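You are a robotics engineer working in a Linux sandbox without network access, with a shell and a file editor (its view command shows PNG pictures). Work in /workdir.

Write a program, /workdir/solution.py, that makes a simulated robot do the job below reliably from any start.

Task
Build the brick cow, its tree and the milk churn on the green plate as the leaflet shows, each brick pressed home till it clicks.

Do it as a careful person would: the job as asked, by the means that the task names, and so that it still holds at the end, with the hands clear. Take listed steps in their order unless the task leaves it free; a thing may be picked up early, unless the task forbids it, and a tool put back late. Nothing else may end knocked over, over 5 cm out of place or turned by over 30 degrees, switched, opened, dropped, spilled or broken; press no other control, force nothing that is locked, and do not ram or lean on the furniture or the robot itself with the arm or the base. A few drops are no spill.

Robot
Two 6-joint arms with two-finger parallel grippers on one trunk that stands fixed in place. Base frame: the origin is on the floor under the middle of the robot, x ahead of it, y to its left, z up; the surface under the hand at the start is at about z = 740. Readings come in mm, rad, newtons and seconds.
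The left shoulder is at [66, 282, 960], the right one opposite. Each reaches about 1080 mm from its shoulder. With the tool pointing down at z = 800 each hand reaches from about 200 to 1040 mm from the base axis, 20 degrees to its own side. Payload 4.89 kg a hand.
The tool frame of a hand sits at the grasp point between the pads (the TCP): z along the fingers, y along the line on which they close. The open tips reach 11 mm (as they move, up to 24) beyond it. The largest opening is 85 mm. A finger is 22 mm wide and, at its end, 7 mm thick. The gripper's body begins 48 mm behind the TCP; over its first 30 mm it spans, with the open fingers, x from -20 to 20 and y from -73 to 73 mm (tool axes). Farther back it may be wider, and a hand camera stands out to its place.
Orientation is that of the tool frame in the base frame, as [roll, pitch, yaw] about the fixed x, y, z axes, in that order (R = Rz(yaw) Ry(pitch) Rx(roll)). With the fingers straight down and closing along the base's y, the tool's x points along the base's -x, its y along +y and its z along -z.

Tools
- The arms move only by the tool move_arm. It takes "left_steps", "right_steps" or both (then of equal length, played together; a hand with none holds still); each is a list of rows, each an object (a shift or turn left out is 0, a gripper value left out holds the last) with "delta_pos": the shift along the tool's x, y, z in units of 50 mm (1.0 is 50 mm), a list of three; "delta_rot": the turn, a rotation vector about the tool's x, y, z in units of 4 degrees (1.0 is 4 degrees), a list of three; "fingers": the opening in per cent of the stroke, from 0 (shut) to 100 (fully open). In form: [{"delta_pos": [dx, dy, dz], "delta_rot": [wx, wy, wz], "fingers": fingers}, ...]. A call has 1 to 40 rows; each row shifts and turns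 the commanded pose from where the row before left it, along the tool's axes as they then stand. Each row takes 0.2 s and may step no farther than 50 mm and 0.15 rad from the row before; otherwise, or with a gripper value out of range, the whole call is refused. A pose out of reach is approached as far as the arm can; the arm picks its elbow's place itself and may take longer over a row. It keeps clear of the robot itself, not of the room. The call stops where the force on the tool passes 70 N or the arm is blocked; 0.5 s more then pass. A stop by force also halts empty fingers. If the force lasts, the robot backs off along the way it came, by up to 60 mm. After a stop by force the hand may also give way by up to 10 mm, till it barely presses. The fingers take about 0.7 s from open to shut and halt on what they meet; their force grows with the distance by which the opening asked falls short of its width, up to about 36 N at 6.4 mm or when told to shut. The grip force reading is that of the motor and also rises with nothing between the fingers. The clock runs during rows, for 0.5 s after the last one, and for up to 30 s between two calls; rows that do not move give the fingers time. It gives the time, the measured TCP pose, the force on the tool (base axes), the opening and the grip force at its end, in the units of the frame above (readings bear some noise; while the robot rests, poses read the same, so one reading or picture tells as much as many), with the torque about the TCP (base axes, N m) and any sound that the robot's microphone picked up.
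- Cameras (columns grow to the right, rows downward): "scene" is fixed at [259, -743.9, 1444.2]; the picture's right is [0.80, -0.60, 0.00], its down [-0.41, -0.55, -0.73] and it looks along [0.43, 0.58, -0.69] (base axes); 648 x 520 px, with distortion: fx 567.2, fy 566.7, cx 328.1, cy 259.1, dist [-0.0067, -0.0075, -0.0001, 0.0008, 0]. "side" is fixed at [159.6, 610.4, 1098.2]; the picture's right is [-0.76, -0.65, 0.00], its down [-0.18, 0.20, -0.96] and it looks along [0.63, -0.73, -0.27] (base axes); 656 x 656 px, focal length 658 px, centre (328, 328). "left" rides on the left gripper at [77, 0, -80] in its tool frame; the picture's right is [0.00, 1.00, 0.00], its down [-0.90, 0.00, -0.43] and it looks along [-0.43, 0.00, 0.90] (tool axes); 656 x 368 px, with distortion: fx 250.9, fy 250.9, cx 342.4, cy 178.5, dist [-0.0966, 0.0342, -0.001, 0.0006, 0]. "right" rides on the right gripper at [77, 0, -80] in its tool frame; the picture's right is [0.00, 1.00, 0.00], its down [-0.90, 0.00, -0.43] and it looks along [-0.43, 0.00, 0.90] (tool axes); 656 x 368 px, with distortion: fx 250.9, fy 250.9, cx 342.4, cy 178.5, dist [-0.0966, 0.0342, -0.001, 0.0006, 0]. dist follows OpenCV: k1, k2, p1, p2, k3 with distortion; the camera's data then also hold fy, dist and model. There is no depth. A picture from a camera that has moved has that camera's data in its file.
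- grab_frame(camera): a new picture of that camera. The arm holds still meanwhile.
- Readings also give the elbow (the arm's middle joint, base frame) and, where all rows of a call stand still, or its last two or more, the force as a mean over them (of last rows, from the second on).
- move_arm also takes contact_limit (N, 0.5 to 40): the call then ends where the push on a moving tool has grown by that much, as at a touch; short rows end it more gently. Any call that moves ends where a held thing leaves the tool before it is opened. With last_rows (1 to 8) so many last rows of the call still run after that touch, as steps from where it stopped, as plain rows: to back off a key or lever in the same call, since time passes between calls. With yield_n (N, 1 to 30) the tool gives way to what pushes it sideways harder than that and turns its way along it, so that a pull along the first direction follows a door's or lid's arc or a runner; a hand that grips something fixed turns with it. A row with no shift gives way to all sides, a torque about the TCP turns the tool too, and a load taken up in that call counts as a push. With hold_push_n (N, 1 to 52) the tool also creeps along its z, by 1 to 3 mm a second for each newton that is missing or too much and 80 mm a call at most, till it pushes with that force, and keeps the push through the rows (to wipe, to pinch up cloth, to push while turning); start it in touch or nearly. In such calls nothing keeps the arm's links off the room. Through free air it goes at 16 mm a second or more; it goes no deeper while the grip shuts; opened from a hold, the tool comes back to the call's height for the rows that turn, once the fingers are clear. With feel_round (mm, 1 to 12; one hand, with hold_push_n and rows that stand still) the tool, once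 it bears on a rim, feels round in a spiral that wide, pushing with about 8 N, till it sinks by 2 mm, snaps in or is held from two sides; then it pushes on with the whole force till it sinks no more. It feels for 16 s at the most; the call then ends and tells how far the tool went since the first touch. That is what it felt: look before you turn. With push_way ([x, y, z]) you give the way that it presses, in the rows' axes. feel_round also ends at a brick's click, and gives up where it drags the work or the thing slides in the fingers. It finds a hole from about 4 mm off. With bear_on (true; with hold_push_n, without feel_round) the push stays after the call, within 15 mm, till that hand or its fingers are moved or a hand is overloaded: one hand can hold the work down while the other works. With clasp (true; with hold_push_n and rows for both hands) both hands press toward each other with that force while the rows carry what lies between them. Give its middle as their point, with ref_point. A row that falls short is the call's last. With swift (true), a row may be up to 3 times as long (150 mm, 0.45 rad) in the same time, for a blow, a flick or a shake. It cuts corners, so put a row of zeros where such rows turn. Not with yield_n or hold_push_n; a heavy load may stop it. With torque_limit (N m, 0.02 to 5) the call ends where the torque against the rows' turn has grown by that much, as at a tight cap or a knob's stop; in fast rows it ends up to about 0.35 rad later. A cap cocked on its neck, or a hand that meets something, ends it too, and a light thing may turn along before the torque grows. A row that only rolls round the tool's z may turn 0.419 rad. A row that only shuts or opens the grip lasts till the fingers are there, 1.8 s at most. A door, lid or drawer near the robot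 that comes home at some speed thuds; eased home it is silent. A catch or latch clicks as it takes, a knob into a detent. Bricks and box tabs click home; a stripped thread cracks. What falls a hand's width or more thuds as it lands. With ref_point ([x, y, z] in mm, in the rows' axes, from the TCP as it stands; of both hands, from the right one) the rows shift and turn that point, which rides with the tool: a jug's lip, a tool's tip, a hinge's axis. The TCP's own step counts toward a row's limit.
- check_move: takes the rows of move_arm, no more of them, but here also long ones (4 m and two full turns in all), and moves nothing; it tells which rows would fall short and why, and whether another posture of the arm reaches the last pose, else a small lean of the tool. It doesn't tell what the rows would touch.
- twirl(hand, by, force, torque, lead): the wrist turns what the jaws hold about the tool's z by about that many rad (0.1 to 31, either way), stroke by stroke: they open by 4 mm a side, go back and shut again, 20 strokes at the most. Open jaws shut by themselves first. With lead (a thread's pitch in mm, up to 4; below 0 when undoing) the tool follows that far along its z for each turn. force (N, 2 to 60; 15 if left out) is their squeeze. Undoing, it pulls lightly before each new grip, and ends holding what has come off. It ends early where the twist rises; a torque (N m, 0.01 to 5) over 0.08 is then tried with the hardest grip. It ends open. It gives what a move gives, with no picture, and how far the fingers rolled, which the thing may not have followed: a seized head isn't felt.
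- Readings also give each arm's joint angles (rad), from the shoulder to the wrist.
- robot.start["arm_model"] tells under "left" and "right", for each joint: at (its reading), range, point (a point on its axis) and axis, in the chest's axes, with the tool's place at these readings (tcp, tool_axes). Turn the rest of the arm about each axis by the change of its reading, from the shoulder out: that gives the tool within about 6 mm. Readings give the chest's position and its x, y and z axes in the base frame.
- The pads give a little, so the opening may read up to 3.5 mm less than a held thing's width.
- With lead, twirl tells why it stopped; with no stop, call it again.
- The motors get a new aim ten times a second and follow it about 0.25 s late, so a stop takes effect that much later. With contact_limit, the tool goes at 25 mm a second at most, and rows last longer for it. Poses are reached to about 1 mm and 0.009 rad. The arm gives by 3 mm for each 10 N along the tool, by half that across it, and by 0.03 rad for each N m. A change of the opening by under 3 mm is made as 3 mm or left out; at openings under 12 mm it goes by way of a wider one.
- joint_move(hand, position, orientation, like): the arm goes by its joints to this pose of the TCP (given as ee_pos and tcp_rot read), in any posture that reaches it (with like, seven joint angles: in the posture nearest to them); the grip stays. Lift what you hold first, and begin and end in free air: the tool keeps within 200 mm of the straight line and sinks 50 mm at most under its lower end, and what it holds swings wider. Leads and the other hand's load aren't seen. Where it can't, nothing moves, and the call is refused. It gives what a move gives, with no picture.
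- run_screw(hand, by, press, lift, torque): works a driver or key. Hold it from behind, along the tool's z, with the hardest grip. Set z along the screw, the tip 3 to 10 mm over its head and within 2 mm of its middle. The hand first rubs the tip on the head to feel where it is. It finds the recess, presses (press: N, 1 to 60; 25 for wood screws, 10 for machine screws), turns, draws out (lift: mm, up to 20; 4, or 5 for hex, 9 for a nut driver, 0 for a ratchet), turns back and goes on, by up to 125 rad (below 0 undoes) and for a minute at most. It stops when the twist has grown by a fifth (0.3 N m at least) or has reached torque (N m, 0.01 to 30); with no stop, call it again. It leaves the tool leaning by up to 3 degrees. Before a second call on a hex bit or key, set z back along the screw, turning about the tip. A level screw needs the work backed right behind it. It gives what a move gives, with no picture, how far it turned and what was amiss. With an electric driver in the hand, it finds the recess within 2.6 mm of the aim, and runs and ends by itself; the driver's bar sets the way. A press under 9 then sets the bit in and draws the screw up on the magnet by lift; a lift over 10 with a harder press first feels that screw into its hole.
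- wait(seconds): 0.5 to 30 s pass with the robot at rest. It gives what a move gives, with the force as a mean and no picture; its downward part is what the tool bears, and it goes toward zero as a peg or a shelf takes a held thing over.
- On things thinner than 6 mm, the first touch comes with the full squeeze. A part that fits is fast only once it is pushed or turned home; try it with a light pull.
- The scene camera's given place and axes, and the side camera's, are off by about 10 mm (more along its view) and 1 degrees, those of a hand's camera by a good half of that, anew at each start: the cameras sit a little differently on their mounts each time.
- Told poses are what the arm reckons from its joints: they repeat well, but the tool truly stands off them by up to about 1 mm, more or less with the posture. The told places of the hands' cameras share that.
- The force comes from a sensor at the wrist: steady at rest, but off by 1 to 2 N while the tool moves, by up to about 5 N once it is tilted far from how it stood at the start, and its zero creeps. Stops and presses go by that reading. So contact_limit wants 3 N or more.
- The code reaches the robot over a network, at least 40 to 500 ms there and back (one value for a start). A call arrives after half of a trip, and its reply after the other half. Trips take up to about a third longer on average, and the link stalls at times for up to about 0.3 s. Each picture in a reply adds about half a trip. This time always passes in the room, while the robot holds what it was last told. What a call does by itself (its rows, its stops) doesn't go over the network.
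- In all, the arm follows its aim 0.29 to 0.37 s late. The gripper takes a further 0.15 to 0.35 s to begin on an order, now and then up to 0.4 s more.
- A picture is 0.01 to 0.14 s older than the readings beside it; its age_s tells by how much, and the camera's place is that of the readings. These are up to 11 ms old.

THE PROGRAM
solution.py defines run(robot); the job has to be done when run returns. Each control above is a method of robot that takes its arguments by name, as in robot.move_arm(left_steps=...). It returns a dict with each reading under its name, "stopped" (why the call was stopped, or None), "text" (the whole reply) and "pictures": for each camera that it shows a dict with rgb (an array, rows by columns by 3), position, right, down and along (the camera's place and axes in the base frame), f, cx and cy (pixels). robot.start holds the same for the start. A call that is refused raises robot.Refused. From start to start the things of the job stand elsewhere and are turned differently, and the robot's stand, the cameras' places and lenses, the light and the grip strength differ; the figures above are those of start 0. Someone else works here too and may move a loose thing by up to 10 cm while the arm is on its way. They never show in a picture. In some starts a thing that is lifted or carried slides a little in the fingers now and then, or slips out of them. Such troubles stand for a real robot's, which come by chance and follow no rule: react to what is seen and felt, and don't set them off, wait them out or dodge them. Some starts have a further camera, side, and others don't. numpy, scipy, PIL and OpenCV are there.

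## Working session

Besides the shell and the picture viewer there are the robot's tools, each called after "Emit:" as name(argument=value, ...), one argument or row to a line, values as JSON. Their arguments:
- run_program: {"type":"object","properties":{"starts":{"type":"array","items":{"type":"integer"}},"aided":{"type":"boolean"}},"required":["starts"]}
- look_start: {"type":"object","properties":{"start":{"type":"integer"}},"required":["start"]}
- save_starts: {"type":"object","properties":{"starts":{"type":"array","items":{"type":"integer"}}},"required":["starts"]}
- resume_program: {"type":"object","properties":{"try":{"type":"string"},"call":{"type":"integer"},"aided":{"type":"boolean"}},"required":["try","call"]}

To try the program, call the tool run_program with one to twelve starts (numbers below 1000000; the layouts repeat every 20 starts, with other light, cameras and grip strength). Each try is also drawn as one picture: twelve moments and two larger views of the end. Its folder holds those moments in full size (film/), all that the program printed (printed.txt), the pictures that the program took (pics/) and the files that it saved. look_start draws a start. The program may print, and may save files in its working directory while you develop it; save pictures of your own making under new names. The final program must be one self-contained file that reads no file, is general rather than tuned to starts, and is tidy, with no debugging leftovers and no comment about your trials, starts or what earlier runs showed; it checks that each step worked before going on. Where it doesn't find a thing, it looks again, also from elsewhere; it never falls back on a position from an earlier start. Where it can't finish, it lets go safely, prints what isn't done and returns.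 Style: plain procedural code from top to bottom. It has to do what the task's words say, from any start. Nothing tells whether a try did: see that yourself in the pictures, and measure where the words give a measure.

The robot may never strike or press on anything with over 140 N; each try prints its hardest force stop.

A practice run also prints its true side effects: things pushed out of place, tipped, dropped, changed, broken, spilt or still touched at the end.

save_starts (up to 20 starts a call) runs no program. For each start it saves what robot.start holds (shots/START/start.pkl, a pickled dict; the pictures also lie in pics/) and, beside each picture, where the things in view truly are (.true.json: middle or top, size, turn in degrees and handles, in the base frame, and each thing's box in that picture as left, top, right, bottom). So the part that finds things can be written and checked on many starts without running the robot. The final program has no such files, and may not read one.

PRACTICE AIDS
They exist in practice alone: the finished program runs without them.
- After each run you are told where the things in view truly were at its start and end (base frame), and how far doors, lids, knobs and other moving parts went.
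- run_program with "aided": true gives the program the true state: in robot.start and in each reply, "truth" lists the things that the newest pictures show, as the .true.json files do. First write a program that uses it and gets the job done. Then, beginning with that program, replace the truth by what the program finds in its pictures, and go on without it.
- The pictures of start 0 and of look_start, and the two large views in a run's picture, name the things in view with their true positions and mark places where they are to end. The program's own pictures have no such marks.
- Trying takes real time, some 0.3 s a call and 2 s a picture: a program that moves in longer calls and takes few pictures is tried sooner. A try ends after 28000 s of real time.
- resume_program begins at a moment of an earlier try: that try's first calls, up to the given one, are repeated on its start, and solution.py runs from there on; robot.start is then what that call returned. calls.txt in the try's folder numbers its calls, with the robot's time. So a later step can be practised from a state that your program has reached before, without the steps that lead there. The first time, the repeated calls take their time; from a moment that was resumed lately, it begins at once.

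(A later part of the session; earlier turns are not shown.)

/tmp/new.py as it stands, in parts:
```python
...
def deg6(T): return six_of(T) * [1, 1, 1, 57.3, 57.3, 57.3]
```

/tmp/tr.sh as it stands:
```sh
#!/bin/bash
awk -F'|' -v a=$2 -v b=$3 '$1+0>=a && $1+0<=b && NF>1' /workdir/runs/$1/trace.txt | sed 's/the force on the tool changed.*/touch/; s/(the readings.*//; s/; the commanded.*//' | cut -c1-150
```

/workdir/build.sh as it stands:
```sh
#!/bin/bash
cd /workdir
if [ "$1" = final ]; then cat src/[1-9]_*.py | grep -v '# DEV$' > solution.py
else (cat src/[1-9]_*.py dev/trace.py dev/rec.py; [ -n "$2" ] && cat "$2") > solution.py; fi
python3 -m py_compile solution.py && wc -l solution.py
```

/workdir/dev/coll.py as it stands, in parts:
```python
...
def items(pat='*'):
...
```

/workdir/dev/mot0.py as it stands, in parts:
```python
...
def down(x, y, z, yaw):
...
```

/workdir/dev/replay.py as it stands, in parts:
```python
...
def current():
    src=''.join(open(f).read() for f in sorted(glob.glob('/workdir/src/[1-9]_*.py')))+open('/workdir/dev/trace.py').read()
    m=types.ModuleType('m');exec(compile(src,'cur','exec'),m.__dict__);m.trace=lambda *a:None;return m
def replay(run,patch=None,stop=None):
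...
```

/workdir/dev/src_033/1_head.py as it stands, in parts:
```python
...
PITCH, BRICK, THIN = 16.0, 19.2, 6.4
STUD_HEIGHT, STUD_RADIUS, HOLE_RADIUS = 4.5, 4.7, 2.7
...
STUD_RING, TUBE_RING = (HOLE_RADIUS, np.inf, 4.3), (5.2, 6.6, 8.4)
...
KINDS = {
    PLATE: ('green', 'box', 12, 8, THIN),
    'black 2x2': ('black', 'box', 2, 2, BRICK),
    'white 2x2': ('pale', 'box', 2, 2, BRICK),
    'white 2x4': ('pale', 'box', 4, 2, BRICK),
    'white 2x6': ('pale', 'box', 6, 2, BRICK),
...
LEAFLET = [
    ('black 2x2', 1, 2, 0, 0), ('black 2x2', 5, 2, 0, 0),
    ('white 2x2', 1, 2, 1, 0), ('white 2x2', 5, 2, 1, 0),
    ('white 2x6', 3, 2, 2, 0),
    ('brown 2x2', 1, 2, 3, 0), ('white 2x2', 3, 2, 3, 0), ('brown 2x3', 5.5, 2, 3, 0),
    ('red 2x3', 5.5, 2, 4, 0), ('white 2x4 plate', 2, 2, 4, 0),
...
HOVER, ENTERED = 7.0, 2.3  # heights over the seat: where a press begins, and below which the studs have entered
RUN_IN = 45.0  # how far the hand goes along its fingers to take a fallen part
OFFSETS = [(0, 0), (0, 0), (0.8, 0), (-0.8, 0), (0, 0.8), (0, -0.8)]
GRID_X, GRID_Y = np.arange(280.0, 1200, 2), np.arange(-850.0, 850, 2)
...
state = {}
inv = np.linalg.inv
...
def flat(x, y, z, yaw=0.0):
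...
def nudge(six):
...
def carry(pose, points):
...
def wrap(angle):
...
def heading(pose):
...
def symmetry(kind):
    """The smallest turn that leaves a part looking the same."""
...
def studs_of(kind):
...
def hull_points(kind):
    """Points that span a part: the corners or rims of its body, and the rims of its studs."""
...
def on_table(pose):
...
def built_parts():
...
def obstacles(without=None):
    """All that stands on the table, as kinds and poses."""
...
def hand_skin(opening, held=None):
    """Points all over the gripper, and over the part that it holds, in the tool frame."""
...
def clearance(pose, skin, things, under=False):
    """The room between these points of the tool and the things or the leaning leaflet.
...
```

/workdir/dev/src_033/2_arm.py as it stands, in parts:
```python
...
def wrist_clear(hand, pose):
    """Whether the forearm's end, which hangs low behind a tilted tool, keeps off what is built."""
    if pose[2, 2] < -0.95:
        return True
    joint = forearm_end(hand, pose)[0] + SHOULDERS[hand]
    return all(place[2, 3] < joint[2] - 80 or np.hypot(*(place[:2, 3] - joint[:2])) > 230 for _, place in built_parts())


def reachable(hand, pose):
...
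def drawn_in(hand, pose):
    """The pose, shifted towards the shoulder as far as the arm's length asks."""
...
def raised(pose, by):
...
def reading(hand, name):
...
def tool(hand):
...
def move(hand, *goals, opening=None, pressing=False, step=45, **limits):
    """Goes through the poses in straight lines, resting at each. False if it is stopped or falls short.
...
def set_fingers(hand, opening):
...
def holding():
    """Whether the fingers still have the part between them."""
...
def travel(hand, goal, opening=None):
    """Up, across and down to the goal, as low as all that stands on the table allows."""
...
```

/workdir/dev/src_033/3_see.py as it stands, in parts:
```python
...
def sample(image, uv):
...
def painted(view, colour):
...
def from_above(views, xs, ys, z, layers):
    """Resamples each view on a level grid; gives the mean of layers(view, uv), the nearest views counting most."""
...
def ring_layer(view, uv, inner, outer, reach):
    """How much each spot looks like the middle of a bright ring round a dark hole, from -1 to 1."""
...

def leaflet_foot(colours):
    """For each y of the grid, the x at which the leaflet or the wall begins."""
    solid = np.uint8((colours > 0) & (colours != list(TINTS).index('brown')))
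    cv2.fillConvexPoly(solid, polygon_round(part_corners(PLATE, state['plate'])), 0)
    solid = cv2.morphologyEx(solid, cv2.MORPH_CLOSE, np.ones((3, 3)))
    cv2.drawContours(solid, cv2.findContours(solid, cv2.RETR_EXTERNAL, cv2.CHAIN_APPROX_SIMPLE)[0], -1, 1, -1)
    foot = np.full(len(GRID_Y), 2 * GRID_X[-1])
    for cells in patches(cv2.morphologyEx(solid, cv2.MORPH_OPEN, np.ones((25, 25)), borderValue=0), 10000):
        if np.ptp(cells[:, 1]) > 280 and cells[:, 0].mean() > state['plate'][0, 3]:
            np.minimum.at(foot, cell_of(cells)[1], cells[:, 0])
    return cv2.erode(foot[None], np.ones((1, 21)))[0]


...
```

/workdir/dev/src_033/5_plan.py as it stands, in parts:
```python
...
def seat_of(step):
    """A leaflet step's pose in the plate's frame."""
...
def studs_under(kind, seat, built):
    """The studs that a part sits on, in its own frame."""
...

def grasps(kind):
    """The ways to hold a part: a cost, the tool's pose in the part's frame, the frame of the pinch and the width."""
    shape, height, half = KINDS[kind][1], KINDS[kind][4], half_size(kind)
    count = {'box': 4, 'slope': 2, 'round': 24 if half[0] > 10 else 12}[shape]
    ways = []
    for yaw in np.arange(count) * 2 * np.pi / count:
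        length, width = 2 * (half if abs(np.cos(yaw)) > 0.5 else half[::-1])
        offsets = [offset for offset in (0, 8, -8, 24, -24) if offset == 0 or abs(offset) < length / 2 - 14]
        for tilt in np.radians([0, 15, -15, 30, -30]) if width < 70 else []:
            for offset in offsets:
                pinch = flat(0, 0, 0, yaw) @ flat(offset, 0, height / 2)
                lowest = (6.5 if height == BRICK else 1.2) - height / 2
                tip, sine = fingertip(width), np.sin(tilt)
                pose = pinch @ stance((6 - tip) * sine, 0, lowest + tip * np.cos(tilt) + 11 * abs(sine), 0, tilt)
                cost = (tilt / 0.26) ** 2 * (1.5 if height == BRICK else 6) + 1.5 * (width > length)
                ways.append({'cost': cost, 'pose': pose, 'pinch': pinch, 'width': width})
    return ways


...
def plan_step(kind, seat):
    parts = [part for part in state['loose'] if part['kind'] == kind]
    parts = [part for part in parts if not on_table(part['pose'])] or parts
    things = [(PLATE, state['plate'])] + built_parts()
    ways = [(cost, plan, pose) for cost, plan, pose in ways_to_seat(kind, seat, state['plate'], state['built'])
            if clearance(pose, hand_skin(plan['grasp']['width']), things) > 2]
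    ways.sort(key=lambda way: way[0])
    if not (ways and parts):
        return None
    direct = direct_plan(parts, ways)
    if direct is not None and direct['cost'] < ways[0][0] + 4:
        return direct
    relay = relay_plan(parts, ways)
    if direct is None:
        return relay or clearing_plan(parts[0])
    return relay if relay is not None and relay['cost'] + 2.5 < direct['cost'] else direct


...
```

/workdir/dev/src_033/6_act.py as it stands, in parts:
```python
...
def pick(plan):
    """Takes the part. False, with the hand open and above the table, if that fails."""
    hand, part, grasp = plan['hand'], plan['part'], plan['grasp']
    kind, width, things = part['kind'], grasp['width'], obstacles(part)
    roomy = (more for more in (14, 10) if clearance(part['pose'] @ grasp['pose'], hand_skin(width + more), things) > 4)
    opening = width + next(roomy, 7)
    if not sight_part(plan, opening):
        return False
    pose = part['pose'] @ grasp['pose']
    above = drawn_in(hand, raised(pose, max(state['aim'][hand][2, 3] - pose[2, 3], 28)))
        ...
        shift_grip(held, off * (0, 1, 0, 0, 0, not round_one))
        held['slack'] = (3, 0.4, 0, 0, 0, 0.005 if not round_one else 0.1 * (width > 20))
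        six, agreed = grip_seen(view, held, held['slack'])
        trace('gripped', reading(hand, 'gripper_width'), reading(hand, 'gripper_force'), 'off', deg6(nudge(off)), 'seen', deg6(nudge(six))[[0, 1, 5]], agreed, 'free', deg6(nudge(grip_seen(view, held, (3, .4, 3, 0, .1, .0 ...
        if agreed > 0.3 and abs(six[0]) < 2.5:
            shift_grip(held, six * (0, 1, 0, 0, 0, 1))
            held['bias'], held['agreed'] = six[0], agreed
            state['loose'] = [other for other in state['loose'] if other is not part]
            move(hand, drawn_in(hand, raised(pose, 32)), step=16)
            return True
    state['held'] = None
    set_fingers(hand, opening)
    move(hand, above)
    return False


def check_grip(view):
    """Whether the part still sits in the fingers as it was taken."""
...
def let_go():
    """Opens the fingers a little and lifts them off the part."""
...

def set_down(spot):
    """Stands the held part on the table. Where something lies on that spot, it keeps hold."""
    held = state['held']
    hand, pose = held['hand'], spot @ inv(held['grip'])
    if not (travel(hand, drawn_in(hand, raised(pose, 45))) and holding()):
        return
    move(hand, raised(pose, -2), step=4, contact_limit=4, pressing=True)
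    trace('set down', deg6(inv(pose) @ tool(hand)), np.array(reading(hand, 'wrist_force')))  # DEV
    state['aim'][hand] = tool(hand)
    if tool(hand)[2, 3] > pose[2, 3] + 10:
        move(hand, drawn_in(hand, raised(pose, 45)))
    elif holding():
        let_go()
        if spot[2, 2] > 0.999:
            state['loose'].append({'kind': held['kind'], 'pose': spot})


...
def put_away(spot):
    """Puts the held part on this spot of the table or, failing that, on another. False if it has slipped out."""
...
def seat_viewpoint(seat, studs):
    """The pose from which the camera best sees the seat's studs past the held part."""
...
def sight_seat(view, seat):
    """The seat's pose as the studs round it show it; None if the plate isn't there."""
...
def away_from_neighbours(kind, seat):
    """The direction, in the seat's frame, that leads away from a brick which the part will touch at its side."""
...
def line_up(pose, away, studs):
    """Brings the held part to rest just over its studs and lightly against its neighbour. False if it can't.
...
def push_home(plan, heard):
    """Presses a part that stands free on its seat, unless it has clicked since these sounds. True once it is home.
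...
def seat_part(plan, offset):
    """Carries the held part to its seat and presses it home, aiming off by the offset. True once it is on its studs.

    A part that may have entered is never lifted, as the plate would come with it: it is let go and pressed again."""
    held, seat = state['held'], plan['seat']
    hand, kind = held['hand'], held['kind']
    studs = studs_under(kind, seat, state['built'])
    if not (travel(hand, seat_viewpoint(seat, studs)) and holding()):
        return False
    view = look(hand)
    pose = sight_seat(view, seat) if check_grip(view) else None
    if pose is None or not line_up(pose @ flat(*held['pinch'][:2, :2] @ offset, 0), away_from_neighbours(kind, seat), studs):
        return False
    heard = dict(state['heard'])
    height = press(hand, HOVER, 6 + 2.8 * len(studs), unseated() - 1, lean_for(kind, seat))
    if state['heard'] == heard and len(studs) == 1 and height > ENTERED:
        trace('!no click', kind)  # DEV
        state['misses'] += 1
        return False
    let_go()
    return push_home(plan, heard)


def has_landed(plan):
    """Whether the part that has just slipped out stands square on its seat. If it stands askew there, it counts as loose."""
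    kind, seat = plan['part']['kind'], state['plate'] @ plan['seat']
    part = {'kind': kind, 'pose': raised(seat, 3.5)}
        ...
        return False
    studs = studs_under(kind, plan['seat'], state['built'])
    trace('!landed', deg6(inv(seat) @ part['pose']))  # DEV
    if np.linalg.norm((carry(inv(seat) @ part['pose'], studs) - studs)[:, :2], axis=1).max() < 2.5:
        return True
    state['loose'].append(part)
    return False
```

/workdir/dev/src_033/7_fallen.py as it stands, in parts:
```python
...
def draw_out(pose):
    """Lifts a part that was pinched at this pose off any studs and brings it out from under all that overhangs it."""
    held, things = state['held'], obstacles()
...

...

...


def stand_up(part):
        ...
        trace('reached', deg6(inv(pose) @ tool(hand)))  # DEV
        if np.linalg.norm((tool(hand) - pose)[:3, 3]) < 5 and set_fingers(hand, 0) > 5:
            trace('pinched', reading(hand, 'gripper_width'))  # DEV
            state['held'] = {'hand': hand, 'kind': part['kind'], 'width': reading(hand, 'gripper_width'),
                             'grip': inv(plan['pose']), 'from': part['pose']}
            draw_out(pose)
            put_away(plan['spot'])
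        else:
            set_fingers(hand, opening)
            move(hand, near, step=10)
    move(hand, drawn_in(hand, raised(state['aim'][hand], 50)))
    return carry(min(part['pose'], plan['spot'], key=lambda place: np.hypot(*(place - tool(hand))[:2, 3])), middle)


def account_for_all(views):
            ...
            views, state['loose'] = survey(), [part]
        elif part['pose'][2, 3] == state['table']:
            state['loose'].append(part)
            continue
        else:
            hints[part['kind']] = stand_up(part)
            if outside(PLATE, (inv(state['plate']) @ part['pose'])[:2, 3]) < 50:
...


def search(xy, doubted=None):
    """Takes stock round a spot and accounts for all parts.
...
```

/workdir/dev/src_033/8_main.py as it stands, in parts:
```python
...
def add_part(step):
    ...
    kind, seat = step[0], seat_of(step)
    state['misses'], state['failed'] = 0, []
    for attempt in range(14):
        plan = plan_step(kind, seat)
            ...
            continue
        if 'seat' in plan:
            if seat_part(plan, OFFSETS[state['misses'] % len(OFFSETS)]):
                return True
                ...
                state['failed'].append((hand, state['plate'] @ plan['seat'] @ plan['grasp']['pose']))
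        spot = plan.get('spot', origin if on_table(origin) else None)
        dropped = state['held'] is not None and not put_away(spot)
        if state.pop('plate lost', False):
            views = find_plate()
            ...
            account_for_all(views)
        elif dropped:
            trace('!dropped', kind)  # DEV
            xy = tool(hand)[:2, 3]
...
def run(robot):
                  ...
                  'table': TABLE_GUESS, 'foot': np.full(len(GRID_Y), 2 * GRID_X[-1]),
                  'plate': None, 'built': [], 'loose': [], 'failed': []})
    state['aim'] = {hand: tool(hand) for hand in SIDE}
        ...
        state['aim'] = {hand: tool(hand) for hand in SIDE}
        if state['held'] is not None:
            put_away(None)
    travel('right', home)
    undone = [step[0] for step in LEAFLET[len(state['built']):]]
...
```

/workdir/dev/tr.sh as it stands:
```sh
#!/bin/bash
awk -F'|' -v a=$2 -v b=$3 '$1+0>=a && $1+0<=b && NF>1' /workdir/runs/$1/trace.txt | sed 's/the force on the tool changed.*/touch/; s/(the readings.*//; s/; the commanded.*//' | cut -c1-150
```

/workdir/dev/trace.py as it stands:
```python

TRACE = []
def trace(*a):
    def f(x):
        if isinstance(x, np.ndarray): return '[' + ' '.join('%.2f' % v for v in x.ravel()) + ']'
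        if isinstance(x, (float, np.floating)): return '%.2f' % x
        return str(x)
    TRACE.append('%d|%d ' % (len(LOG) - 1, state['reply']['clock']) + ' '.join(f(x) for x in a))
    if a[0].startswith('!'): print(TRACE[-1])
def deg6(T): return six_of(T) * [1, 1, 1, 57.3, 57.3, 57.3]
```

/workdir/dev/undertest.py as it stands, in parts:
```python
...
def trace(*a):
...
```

View /workdir/runs/034_start204/film.png

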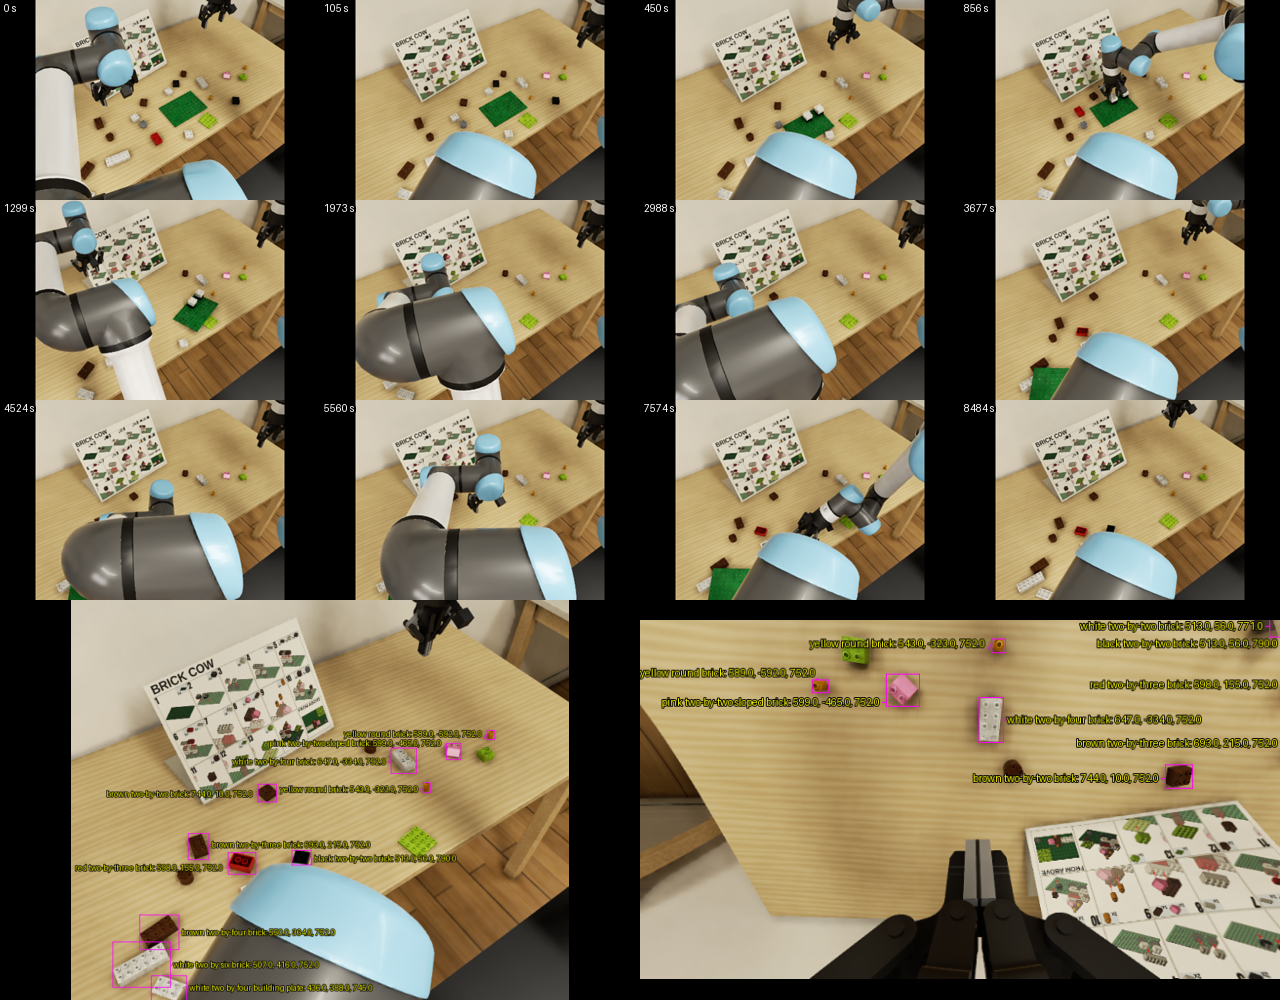

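```bash
cd /workdir; dev/tr.sh 034_start204 157 193 | grep -v 'rim '; python3 dev/calls.py 034_start204 186 192 | cut -c1-200; python3 dev/crop.py 200,60,480,300,1.5,3 034_start204:157 034_start204:172 034_start204:185 034_start204:189 034_start204:192; echo; dev/tr.sh 029_start107 158 200 | grep -v 'rim \|hover' | cut -c1-110
```

```text
157|266 held dx 0.19 [-0.05 -0.12] 0.83 free [0.21 -0.11 -0.84]
157|266 plate [-0.36 0.02 -0.03 0.13 0.14 0.04] fit 0.98
157|266 seat [-0.09 -0.01 -0.00]
160|272 hover [-0.07 -0.50 6.95 0.02 0.16 -0.02] 0.51 0.00
162|274 hover [0.07 -0.39 6.85 0.43 -0.12 0.04] 0.40 0.00
163|276  press 6.00 h 4.12 F 6.90 side [-0.67 1.54] xy [0.01 0.49]
164|278  press 8.00 h 4.02 F 11.80 side [-0.86 2.47] xy [0.00 0.39]
165|279  press 10.00 h 4.02 F 16.50 side [-1.33 4.00] xy [0.10 0.29]
166|280  press 12.00 h 4.02 F 21.20 side [-1.71 5.03] xy [0.10 0.19]
169|285 !no click white 2x2
172|288 plate [0.37 -0.27 0.04 0.01 0.02 0.00] fit 0.91
176|296  press 6.00 h 4.05 F 6.50 side [-0.76 2.25] xy [-0.23 -0.15]
177|297  press 8.00 h 4.05 F 11.50 side [-1.24 3.38] xy [-0.23 -0.15]
178|298  press 10.00 h 3.95 F 16.00 side [-1.72 4.81] xy [-0.13 -0.25]
179|300  press 12.00 h 3.85 F 20.70 side [-2.29 6.04] xy [-0.13 -0.35]
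180|301  press 14.00 h 3.85 F 25.20 side [-2.36 7.66] xy [-0.14 -0.45]
183|305 !no click from above white 2x2
183|305 PLAN 3 white 2x2 right direct 0.36 at [589.96 -165.74] grasp [0.00 0.00 0.00] tilt 0.00
185|307 sight white 2x2 scan 0.89 fit 0.89 moved [-0.91 0.16 -0.75 -0.11]
189|314 gripped 31.70 44.10 off [0.30 0.27 -0.00 -0.05 0.18 -0.02] seen [-1.70 -0.12 0.05] 0.84 free [0.98 -2.72 -0.85]
192|318 held dx -0.06 [0.03 0.04] 0.83 free [0.99 -2.73 -0.97]
192|318 plate [-4.61 -0.20 0.42 -0.04 0.03 -1.35] fit 0.25
192|318 !put back white 2x2
186 right 5 pos [ 589.2 -165.3  825.1] z [-0.0, 0.0, -1.0] F [-0.3 -0.1 -0.8] T [0.02, -0.03, -0.02] w 45.5  
187 right 7 pos [ 589.4 -165.3  798.9] z [-0.0, 0.0, -1.0] F [-0.1  0.  -0.4] T [0.01, -0.04, 0.0] w 45.5  
188 right 1 pos [ 589.4 -165.3  798.9] z [-0.0, 0.0, -1.0] F [-0.3  0.2  0. ] T [0.02, -0.08, 0.01] w 31.7  
189 grab_frame
190 right 4 pos [ 588.8 -165.5  831.3] z [-0.0, 0.0, -1.0] F [-0.2  0.3 -1.8] T [-0.03, -0.06, -0.02] w 31.7  
191 right 3 pos [ 630.8 -164.9  825.2] z [-0.0, -0.0, -1.0] F [-0.4  0.3 -1.8] T [-0.05, -0.1, 0.0] w 31.7  
192 grab_frame

162|249  press 6.00 h 3.88 F 6.80 side [2.58 0.65] xy [-0.27 0.08]
163|250  press 8.00 h 3.78 F 10.60 side [3.45 1.31] xy [-0.57 0.06]
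164|251  press 10.00 h 3.78 F 14.70 side [2.80 2.49] xy [-0.56 -0.04]
165|252  press 12.00 h 3.68 F 18.80 side [3.59 2.64] xy [-0.66 -0.14]
168|257 !no click white 2x2
171|260 plate [-0.83 -0.61 -0.37 -0.08 -0.00 -0.04] fit 0.84
175|266  press 6.00 h 4.21 F 6.40 side [1.50 0.19] xy [-0.27 0.23]
176|267  press 8.00 h 4.21 F 10.30 side [2.59 0.55] xy [-0.37 0.22]
177|269  press 10.00 h 4.11 F 14.20 side [1.64 1.51] xy [-0.26 -0.07]
178|270  press 12.00 h 4.11 F 18.80 side [4.36 1.26] xy [-0.46 0.02]
179|271  press 14.00 h 4.01 F 22.50 side [3.73 1.93] xy [-0.35 -0.18]
180|272  press 16.00 h 4.01 F 27.00 side [6.63 2.19] xy [-0.75 -0.20]
183|276 !no click from above white 2x2
183|276 PLAN 2 white 2x2 right direct 0.33 at [746.01 -190.80] grasp [0.00 0.00 0.00] tilt 0.00
185|278 sight white 2x2 scan 0.87 fit 0.97 moved [-1.37 -0.08 0.18 0.30]
189|284 gripped 31.60 25.50 off [0.03 0.47 0.19 0.17 0.03 0.26] seen [-0.17 0.01 -0.02] 0.94 free [0.30 -0.42 
192|288 held dx 0.04 [-0.03 -0.04] 0.85 free [1.20 -1.23 -1.13]
192|288 plate [-0.01 -0.09 0.01 0.04 -0.04 -0.05] fit 0.96
192|288 seat [-0.05 0.06 -0.01]
200|299  press 6.00 h 3.67 F 5.00 side [1.69 0.50] xy [0.03 -0.14]
```

View /tmp/crop.png

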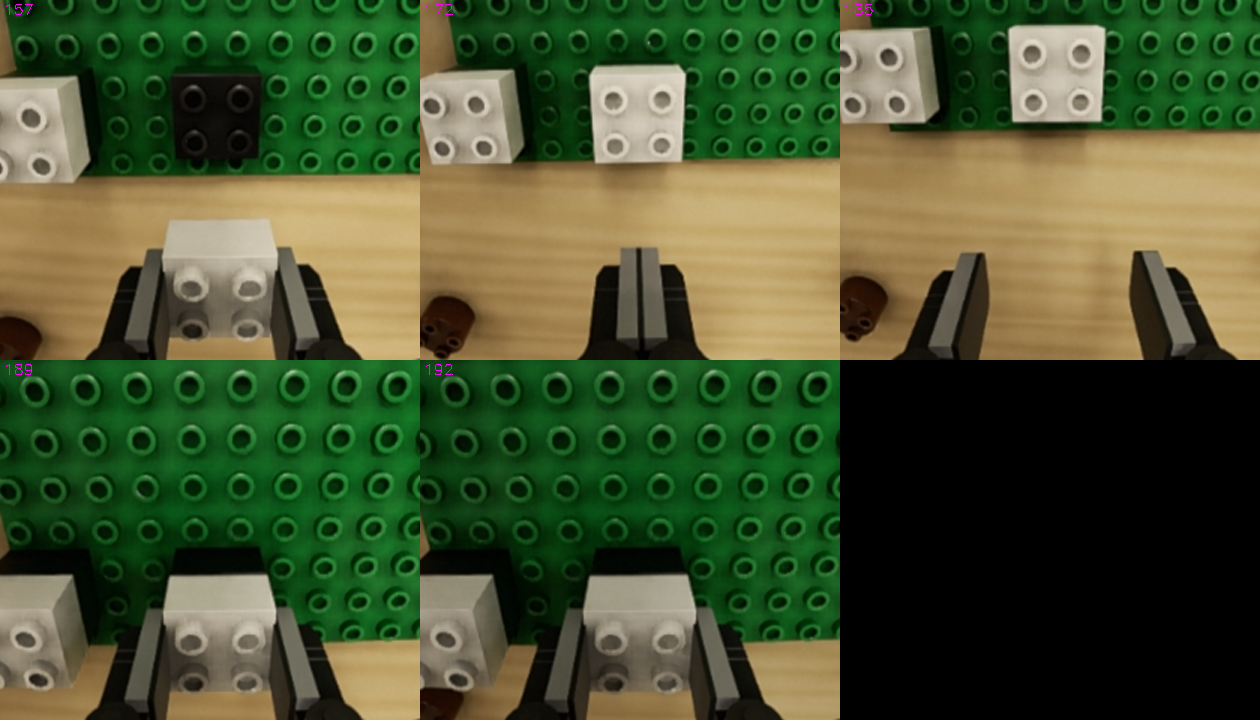

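```bash
cd /workdir
for r in 201 206; do grep -n 'pop' runs/034_start$r/trace.txt | cut -c1-120; done; c=$(grep 'reply.*pop' runs/034_start201/trace.txt | cut -d'|' -f1); dev/tr.sh 034_start201 $((c-6)) $((c+6)) | cut -c1-100;  dev/tr.sh 034_start206 140 182 | grep -v 'hover\|rim' | cut -c1-110; cat dev/seatdrop.py | head -40
```

```text
59:164|269 reply pop None
196:436|693 reply pop None
159|262 held dx -0.06 [0.03 -0.02] 0.93 free [1.07 -0.61 -1.04]
159|262 plate [-0.22 0.48 -0.31 -0.00 -0.02 -0.16] fit 0.97
159|262 rim 0
159|262 seat [-0.01 0.02 0.03]
162|266 hover [-0.10 0.16 7.05 0.13 0.38 -0.26] 0.24 0.00
163|268  press 6.00 h 3.63 F 6.50 side [1.23 0.67] xy [-0.05 -0.05]
164|269 reply pop None
164|269  press 8.00 h 3.13 F 10.50 side [1.27 1.09] xy [-0.25 -0.07]
165|271  press 10.00 h 1.33 F 9.80 side [1.96 1.28] xy [-0.36 0.01]
166|272 reply click, click None
166|272  press 12.00 h 0.43 F 10.90 side [2.47 1.24] xy [-0.43 -0.20]
169|276 PLAN 4 white 2x6 right direct 0.18 at [687.00 190.00] grasp [0.00 0.00 0.00] tilt 0.00
142|237 PLAN 2 white 2x2 left direct 0.35 at [504.00 214.00] grasp [0.00 0.00 -90.01] tilt 0.00
145|242 sight white 2x2 scan 0.91 fit 0.99 moved [-0.04 0.54 -0.05 -0.85]
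149|248 gripped 31.60 38.10 off [-0.04 -0.20 -0.22 -0.07 -0.04 -0.30] seen [-0.02 -0.00 -0.14] 0.97 free [0.73
150|250 reply None stopped in row 4 (left hand): the held thing left the tool
153|259 !dropped white 2x2
155|260 sight white 2x2 scan 0.00 fit 0.40 moved [-0.97 0.16 0.15 -16.55]
155|260 !search [653.00 -231.40]
168|278 stock 0 17 of 18 ['white 2x2']
168|278 !voted white 2x2 [1092.00 -414.00 776.03] 0.41

# ---------------------------------------------------------------- dev: drops over the seat
_line_up, _add = line_up, add_part
RNG = np.random.default_rng(0)
FAULT = {}
def add_part(step):
    global RNG
    if len(state['built']) == 0:
        RNG = np.random.default_rng(int(state['plate'][0, 3] * 100) + 1)
        FAULT.update(drop=set(RNG.choice(20, 3, replace=False)) | {12, 16})
    return _add(step)
def line_up(pose, away, studs):
    n = len(state['built'])
    if n not in FAULT['drop']:
        return _line_up(pose, away, studs)
    FAULT['drop'].discard(n)
    held = state['held']; hand, to_tool = held['hand'], inv(held['grip'])
    h = RNG.choice([7, 10.5, 20, 35]); sh = RNG.choice([0, 0, 0, 16]) if n in (0, 1, 15, 16) else 0
    if n in (12, 16): h, sh = 7, 0
    else: h, sh = RNG.choice([35, 50, 70]), RNG.choice([-1, 1]) * RNG.uniform(8, 22)
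    at = pose @ flat(*3.5 * away * (h > 8) + (0, sh), h, 0.022 * (h > 8)) @ to_tool
    move(hand, raised(at, max(state['aim'][hand][2, 3] - at[2, 3], 3))); move(hand, at, step=10)
    trace('!FAULT drop from', h, 'shift', sh, held['kind'])
    set_fingers(hand, held['width'] + 8); move(hand, raised(at, 30)); set_fingers(hand, 0)
    return False
```

```bash
cd /workdir; cat > /tmp/ed.py <<'E'
import glob
files={f:open(f).read() for f in sorted(glob.glob('/workdir/src/*.py'))}
def rep(a,b):
    hits=[f for f,s in files.items() if a in s]
    assert len(hits)==1 and files[hits[0]].count(a)==1,(a,hits)
    files[hits[0]]=files[hits[0]].replace(a,b)
def save():
    for f,s in files.items(): open(f,'w').write(s)
E
cp /tmp/ed.py dev/ed.py; cat > /tmp/e1.py <<'E'
import sys;sys.path.insert(0,'/workdir/dev')
from ed import *
rep('''def leaflet_foot(colours):
''','''def plate_stays(before, after):
    """Whether two views show the plate's studs in the same places, as far as they show any."""
    xs, ys = (middle + np.arange(-130, 131) for middle in state['plate'][:2, 3])
    level = state['table'] + THIN + STUD_HEIGHT

    def studs(view, uv):
        return ring_layer(view, uv, *STUD_RING) * sample(painted(view, 'green'), uv)[..., None]

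    first, second = (from_above([view], xs, ys, level, studs)[0] for view in (before, after))
    both = (first != 0) & (second != 0)
    trace('plate stays', both.sum(), np.corrcoef(first[both], second[both])[0, 1] if both.sum() > 9 else 1)  # DEV
    return both.sum() < 500 or np.corrcoef(first[both], second[both])[0, 1] > 0.6


def leaflet_foot(colours):
''')
rep('''def grasps(kind):
''','''def on_its_seat(part):
    """Whether a part is of the kind for the leaflet's next step and stands square over that step's studs."""
    kind, step = part['kind'], LEAFLET[len(state['built'])]
    off, turns = inv(state['plate'] @ seat_of(step)) @ part['pose'], 2 * np.pi / symmetry(kind)
    askew = abs(wrap(turns * heading(off))) / turns * np.linalg.norm(studs_of(kind), axis=1).max()
    return kind == step[0] and off[2, 2] > 0.99 and abs(off[2, 3]) < 8 and np.hypot(*off[:2, 3]) + askew < 2.8


def grasps(kind):
''')
rep("""    if direct is not None and direct['cost'] < ways[0][0] + 4:
""","""    if direct is not None and (direct['cost'] < ways[0][0] + 4 or not on_table(direct['part']['pose'])):
""")
rep('''    """Takes the part. False, with the hand open and above the table, if that fails."""''',
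    '''    """Grips the part where it stands. False, with the hand open and above the table, if that fails."""''')
rep("""            move(hand, drawn_in(hand, raised(pose, 32)), step=16)
            return True
    state['held'] = None
""","""            return True
    state['held'] = None
""")
rep('''def set_down(spot):
''','''def comes_free():
    """Lifts the held part clear of any studs. If the plate rises with it, it goes back down and gives False."""
    hand = state['held']['hand']
    pose, before = state['aim'][hand], look(hand)
    move(hand, raised(pose, 7))
    if plate_stays(before, look(hand)):
        return True
    trace('!stuck', state['held']['kind'])  # DEV
    move(hand, pose, step=4, contact_limit=5)
    return False


def pry_loose():
    """Tips a held part that is wedged on studs over a lower edge, with a push that keeps the plate down. True once it is free."""
    held = state['held']
    hand, pose = held['hand'], state['aim'][held['hand']]
    points = carry(pose @ held['grip'], hull_points(held['kind']))
    foot = points[points[:, 2] < points[:, 2].min() + 2]
    inward = (state['plate'][:3, 3] - foot.mean(0)) * (1, 1, 0)
    ways = [flat(0, 0, 0, heading(pose) + turn)[:3, 0] for turn in np.pi * np.array([0.5, -0.5, 0, 1])]
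    for way in sorted(ways, key=lambda way: way @ inward < 0):
        edge = flat(*foot[np.argmax(foot @ way)])
        tipped = edge @ nudge([0, 0, 0, *np.cross([0, 0, 0.2], way)]) @ inv(edge) @ pose
        if reachable(hand, tipped) and clearance(raised(tipped, 4), hand_skin(held['width']), obstacles(), under=True) > 0:
            move(hand, raised(pose, -4), raised(tipped, -4), pressing=True)
            trace('!pried', way[:2], np.array(reading(hand, 'wrist_force')), deg6(inv(tipped) @ tool(hand)))  # DEV
            move(hand, tipped, pressing=True)
            if comes_free():
                return True
            move(hand, pose, pressing=True)
    return False


def lift_off(part):
    """Lifts the part that has just been gripped. False, with the hand open and clear, if it is stuck or slips out."""
    hand = state['held']['hand']
    above = drawn_in(hand, raised(state['aim'][hand], 32))
    if on_table(part['pose']) or comes_free() or (not on_its_seat(part) and pry_loose()):
        move(hand, above, step=16)
        if holding():
            return True
    let_go()
    return False


def set_down(spot):
''')
rep("""    if state['heard'] == heard and len(studs) == 1 and height > ENTERED:
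""","""    if state['heard'] == heard and len(studs) == 1 and height > ENTERED and comes_free():
""")
rep('''    """Whether the part that has just slipped out stands square on its seat. If it stands askew there, it counts as loose."""''',
    '''    """Whether the part that has just left the hand stands square on its seat. If askew there, it counts as loose."""''')
rep("""    studs = studs_under(kind, plan['seat'], state['built'])
    trace('!landed', deg6(inv(seat) @ part['pose']))  # DEV
    if np.linalg.norm((carry(inv(seat) @ part['pose'], studs) - studs)[:, :2], axis=1).max() < 2.5:
""","""    trace('!landed', deg6(inv(seat) @ part['pose']))  # DEV
    if on_its_seat(part):
""")
rep('''    """Lifts a part that was pinched at this pose off any studs and brings it out from under all that overhangs it."""''',
    '''    """Brings a part that was pinched at this pose out from under all that overhangs it."""''')
rep("""        if np.linalg.norm((tool(hand) - pose)[:3, 3]) < 5 and set_fingers(hand, 0) > 5:
            trace('pinched', reading(hand, 'gripper_width'))  # DEV
            state['held'] = {'hand': hand, 'kind': part['kind'], 'width': reading(hand, 'gripper_width'),
                             'grip': inv(plan['pose']), 'from': part['pose']}
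            draw_out(pose)
            put_away(plan['spot'])
        else:
            set_fingers(hand, opening)
""","""        if np.linalg.norm((tool(hand) - pose)[:3, 3]) < 5 and set_fingers(hand, 0) > 5:
            trace('pinched', reading(hand, 'gripper_width'))  # DEV
            state['held'] = {'hand': hand, 'kind': part['kind'], 'width': reading(hand, 'gripper_width'),
                             'grip': inv(plan['pose']), 'from': part['pose']}
        if state['held'] is not None and (comes_free() or pry_loose()):
            draw_out(pose)
            put_away(plan['spot'])
        else:
            state['held'] = None
            set_fingers(hand, opening)
""")
rep("""        elif part['pose'][2, 3] == state['table']:
            state['loose'].append(part)
            continue
        else:
""","""        elif part['pose'][2, 3] == state['table'] or on_its_seat(part):
            state['loose'].append(part)
            continue
        elif state['rightings'] >= MOST_RIGHTINGS:
            return
        else:
            state['rightings'] += 1
""")
rep("""OFFSETS = [""","""MOST_RIGHTINGS = 10  # how often fallen parts are taken up within one step of the leaflet
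OFFSETS = [""")
rep("""    state['misses'], state['failed'] = 0, []
""","""    state['misses'], state['rightings'], state['failed'] = 0, 0, []
""")
rep("""'loose': [], 'failed': []})""","""'loose': [], 'failed': [], 'rightings': 0})""")
rep("""        if 'seat' in plan:
            if seat_part(""","""        lost = not lift_off(plan['part'])
        if 'seat' in plan and not lost:
            if seat_part(""")
rep("""        spot = plan.get('spot', origin if on_table(origin) else None)
        dropped = state['held'] is not None and not put_away(spot)
""","""        if state['held'] is not None:
            lost = not put_away(plan.get('spot', origin if on_table(origin) else None))
""")
rep("""        elif dropped:
""","""        elif lost:
""")
save()
E
python3 /tmp/e1.py; cat > dev/stucktest.py <<'E'


# ---------------------------------------------------------------- dev: parts that have entered without a click
_seat_part, _add = seat_part, add_part
FAULT = {}
def add_part(step):
    global RNG
    if len(state['built']) == 0:
        RNG = np.random.default_rng(int(state['plate'][0, 3] * 100) + 1)
        FAULT.update(own={int(RNG.integers(0, 4)), int(RNG.integers(4, 13)), int(RNG.integers(13, 20))}, wrong={int(RNG.integers(0, 4)), int(RNG.choice([5, 6, 7, 8, 9, 13])), int(RNG.choice([12, 15, 17, 19]))})
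    return _add(step)
def seat_part(plan, offset):
    n = len(state['built']); mode = 'wrong' if n in FAULT['wrong'] else 'own' if n in FAULT['own'] else None
    if mode is None:
        return _seat_part(plan, offset)
    FAULT[mode].discard(n)
    held, seat = state['held'], plan['seat']; hand, kind = held['hand'], held['kind']
    if mode == 'wrong':
        things = obstacles()
        for _ in range(200):
            a, b = KINDS[kind][2:4]
            seat = flat((RNG.integers(0, 13 - a) + a / 2 - 6) * PITCH, (RNG.integers(0, 9 - b) + b / 2 - 4) * PITCH, THIN, heading(plan['seat']))
            pose = state['plate'] @ seat @ inv(held['grip'])
            if reachable(hand, pose) and all(clearance(raised(pose, up), hand_skin(held['width'] + 10, held), built_parts()) > 14 for up in (0, 30, 60, 90)) and np.hypot(*(seat - plan['seat'])[:2, 3]) > 40: break
        else:
            return _seat_part(plan, offset)
    studs = studs_under(kind, seat, state['built'])
    if not (travel(hand, seat_viewpoint(seat, studs)) and holding()):
        return False
    view = look(hand)
    pose = sight_seat(view, seat) if check_grip(view) else None
    if pose is None or not line_up(pose, away_from_neighbours(kind, seat), studs):
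        return False
    heard = dict(state['heard']); seated = raised(state['aim'][hand], -HOVER); deep = mode == 'wrong' and RNG.random() < 0.3
    for aim in np.arange(2, -7, -1.0):
        move(hand, raised(seated, aim), pressing=True)
        height = tool(hand)[2, 3] - seated[2, 3]
        if (height < 2.6 and not deep) or state['heard'] != heard: break
    move(hand, raised(seated, max(height, 0)), pressing=True)
    trace('!FAULT', mode, kind, 'h', height, 'click', state['heard']['click'] - heard['click'], 'at', seat[:2, 3])
    let_go()
    if mode == 'wrong':
        search(pose[:2, 3])
    elif state['heard'] != heard:
        return push_home(plan, heard)
    elif RNG.random() < 0.7:
        state['loose'].append({'kind': kind, 'pose': raised(state['plate'] @ seat, STUD_HEIGHT)})
    else:
        search(pose[:2, 3])
    return False
E
./build.sh final; python3 dev/lint.py | head -3; cat > /tmp/t2.py <<'E'
import sys,os,types,io,contextlib;sys.path.insert(0,'/workdir/dev')
from replay import *
os.makedirs('/tmp/rpx',exist_ok=True);os.chdir('/tmp/rpx')
V={}
def patch(m,f):
    old=m.look
    def look(hand):
        v=old(hand);V[f.i]=v;return v
    m.look=look
with contextlib.redirect_stdout(io.StringIO()): m,f=replay('034_start204',patch,193)
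c=current();c.state.update(m.state);c.trace=lambda *a:print('   ',*a,end='')
for a,b in ((157,172),(172,185),(185,189),(189,192)): print(a,b,c.plate_stays(V[a],V[b]))
for a in (110,134,157,172,185,189):
    for up in (3,7): print(a,'as if carried up',up,c.plate_stays(V[a],{**V[a],'tool':c.raised(V[a]['tool'],up)}))
E
python3 /tmp/t2.py; ./build.sh dev dev/stucktest.py
```

```text
1839 solution.py
unused top {'run'}
{'failed': 5, 'busy': 9, 'robot': 3, 'mount': 5, 'skins': 5, 'misses': 4, 'table': 25, 'work area': 2, 'built': 17, 'rightings': 4, 'wood': 3, 'search area': 2, 'loose': 18, 'plate': 41, 'heard': 12, 'held': 26, 'plate lost': 4, 'aim': 18, 'foot': 8, 'rays': 4, 'reply': 5}
triple blank []
    plate stays 14923 0.8765879488645724157 172 True
    plate stays 12933 0.8643982342351711172 185 True
    plate stays 11764 0.7117355589054272185 189 True
    plate stays 12127 0.01747389230558674189 192 False
    plate stays 16262 0.6385580334108635110 as if carried up 3 True
    plate stays 16190 0.17344000506715535110 as if carried up 7 False
    plate stays 15458 0.3935665495925962134 as if carried up 3 False
    plate stays 15230 0.20615874296271083134 as if carried up 7 False
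    plate stays 15628 0.7063829164029578157 as if carried up 3 True
    plate stays 15534 0.2477728407260914157 as if carried up 7 False
    plate stays 15710 0.7765014050483462172 as if carried up 3 True
    plate stays 15655 0.34419947706331827172 as if carried up 7 False
    plate stays 13095 0.7823261443289301185 as if carried up 3 True
    plate stays 12981 0.3567730159524558185 as if carried up 7 False
    plate stays 19011 0.4550621296899712189 as if carried up 3 False
    plate stays 18983 0.0634891224092475189 as if carried up 7 False
1970 solution.py
```

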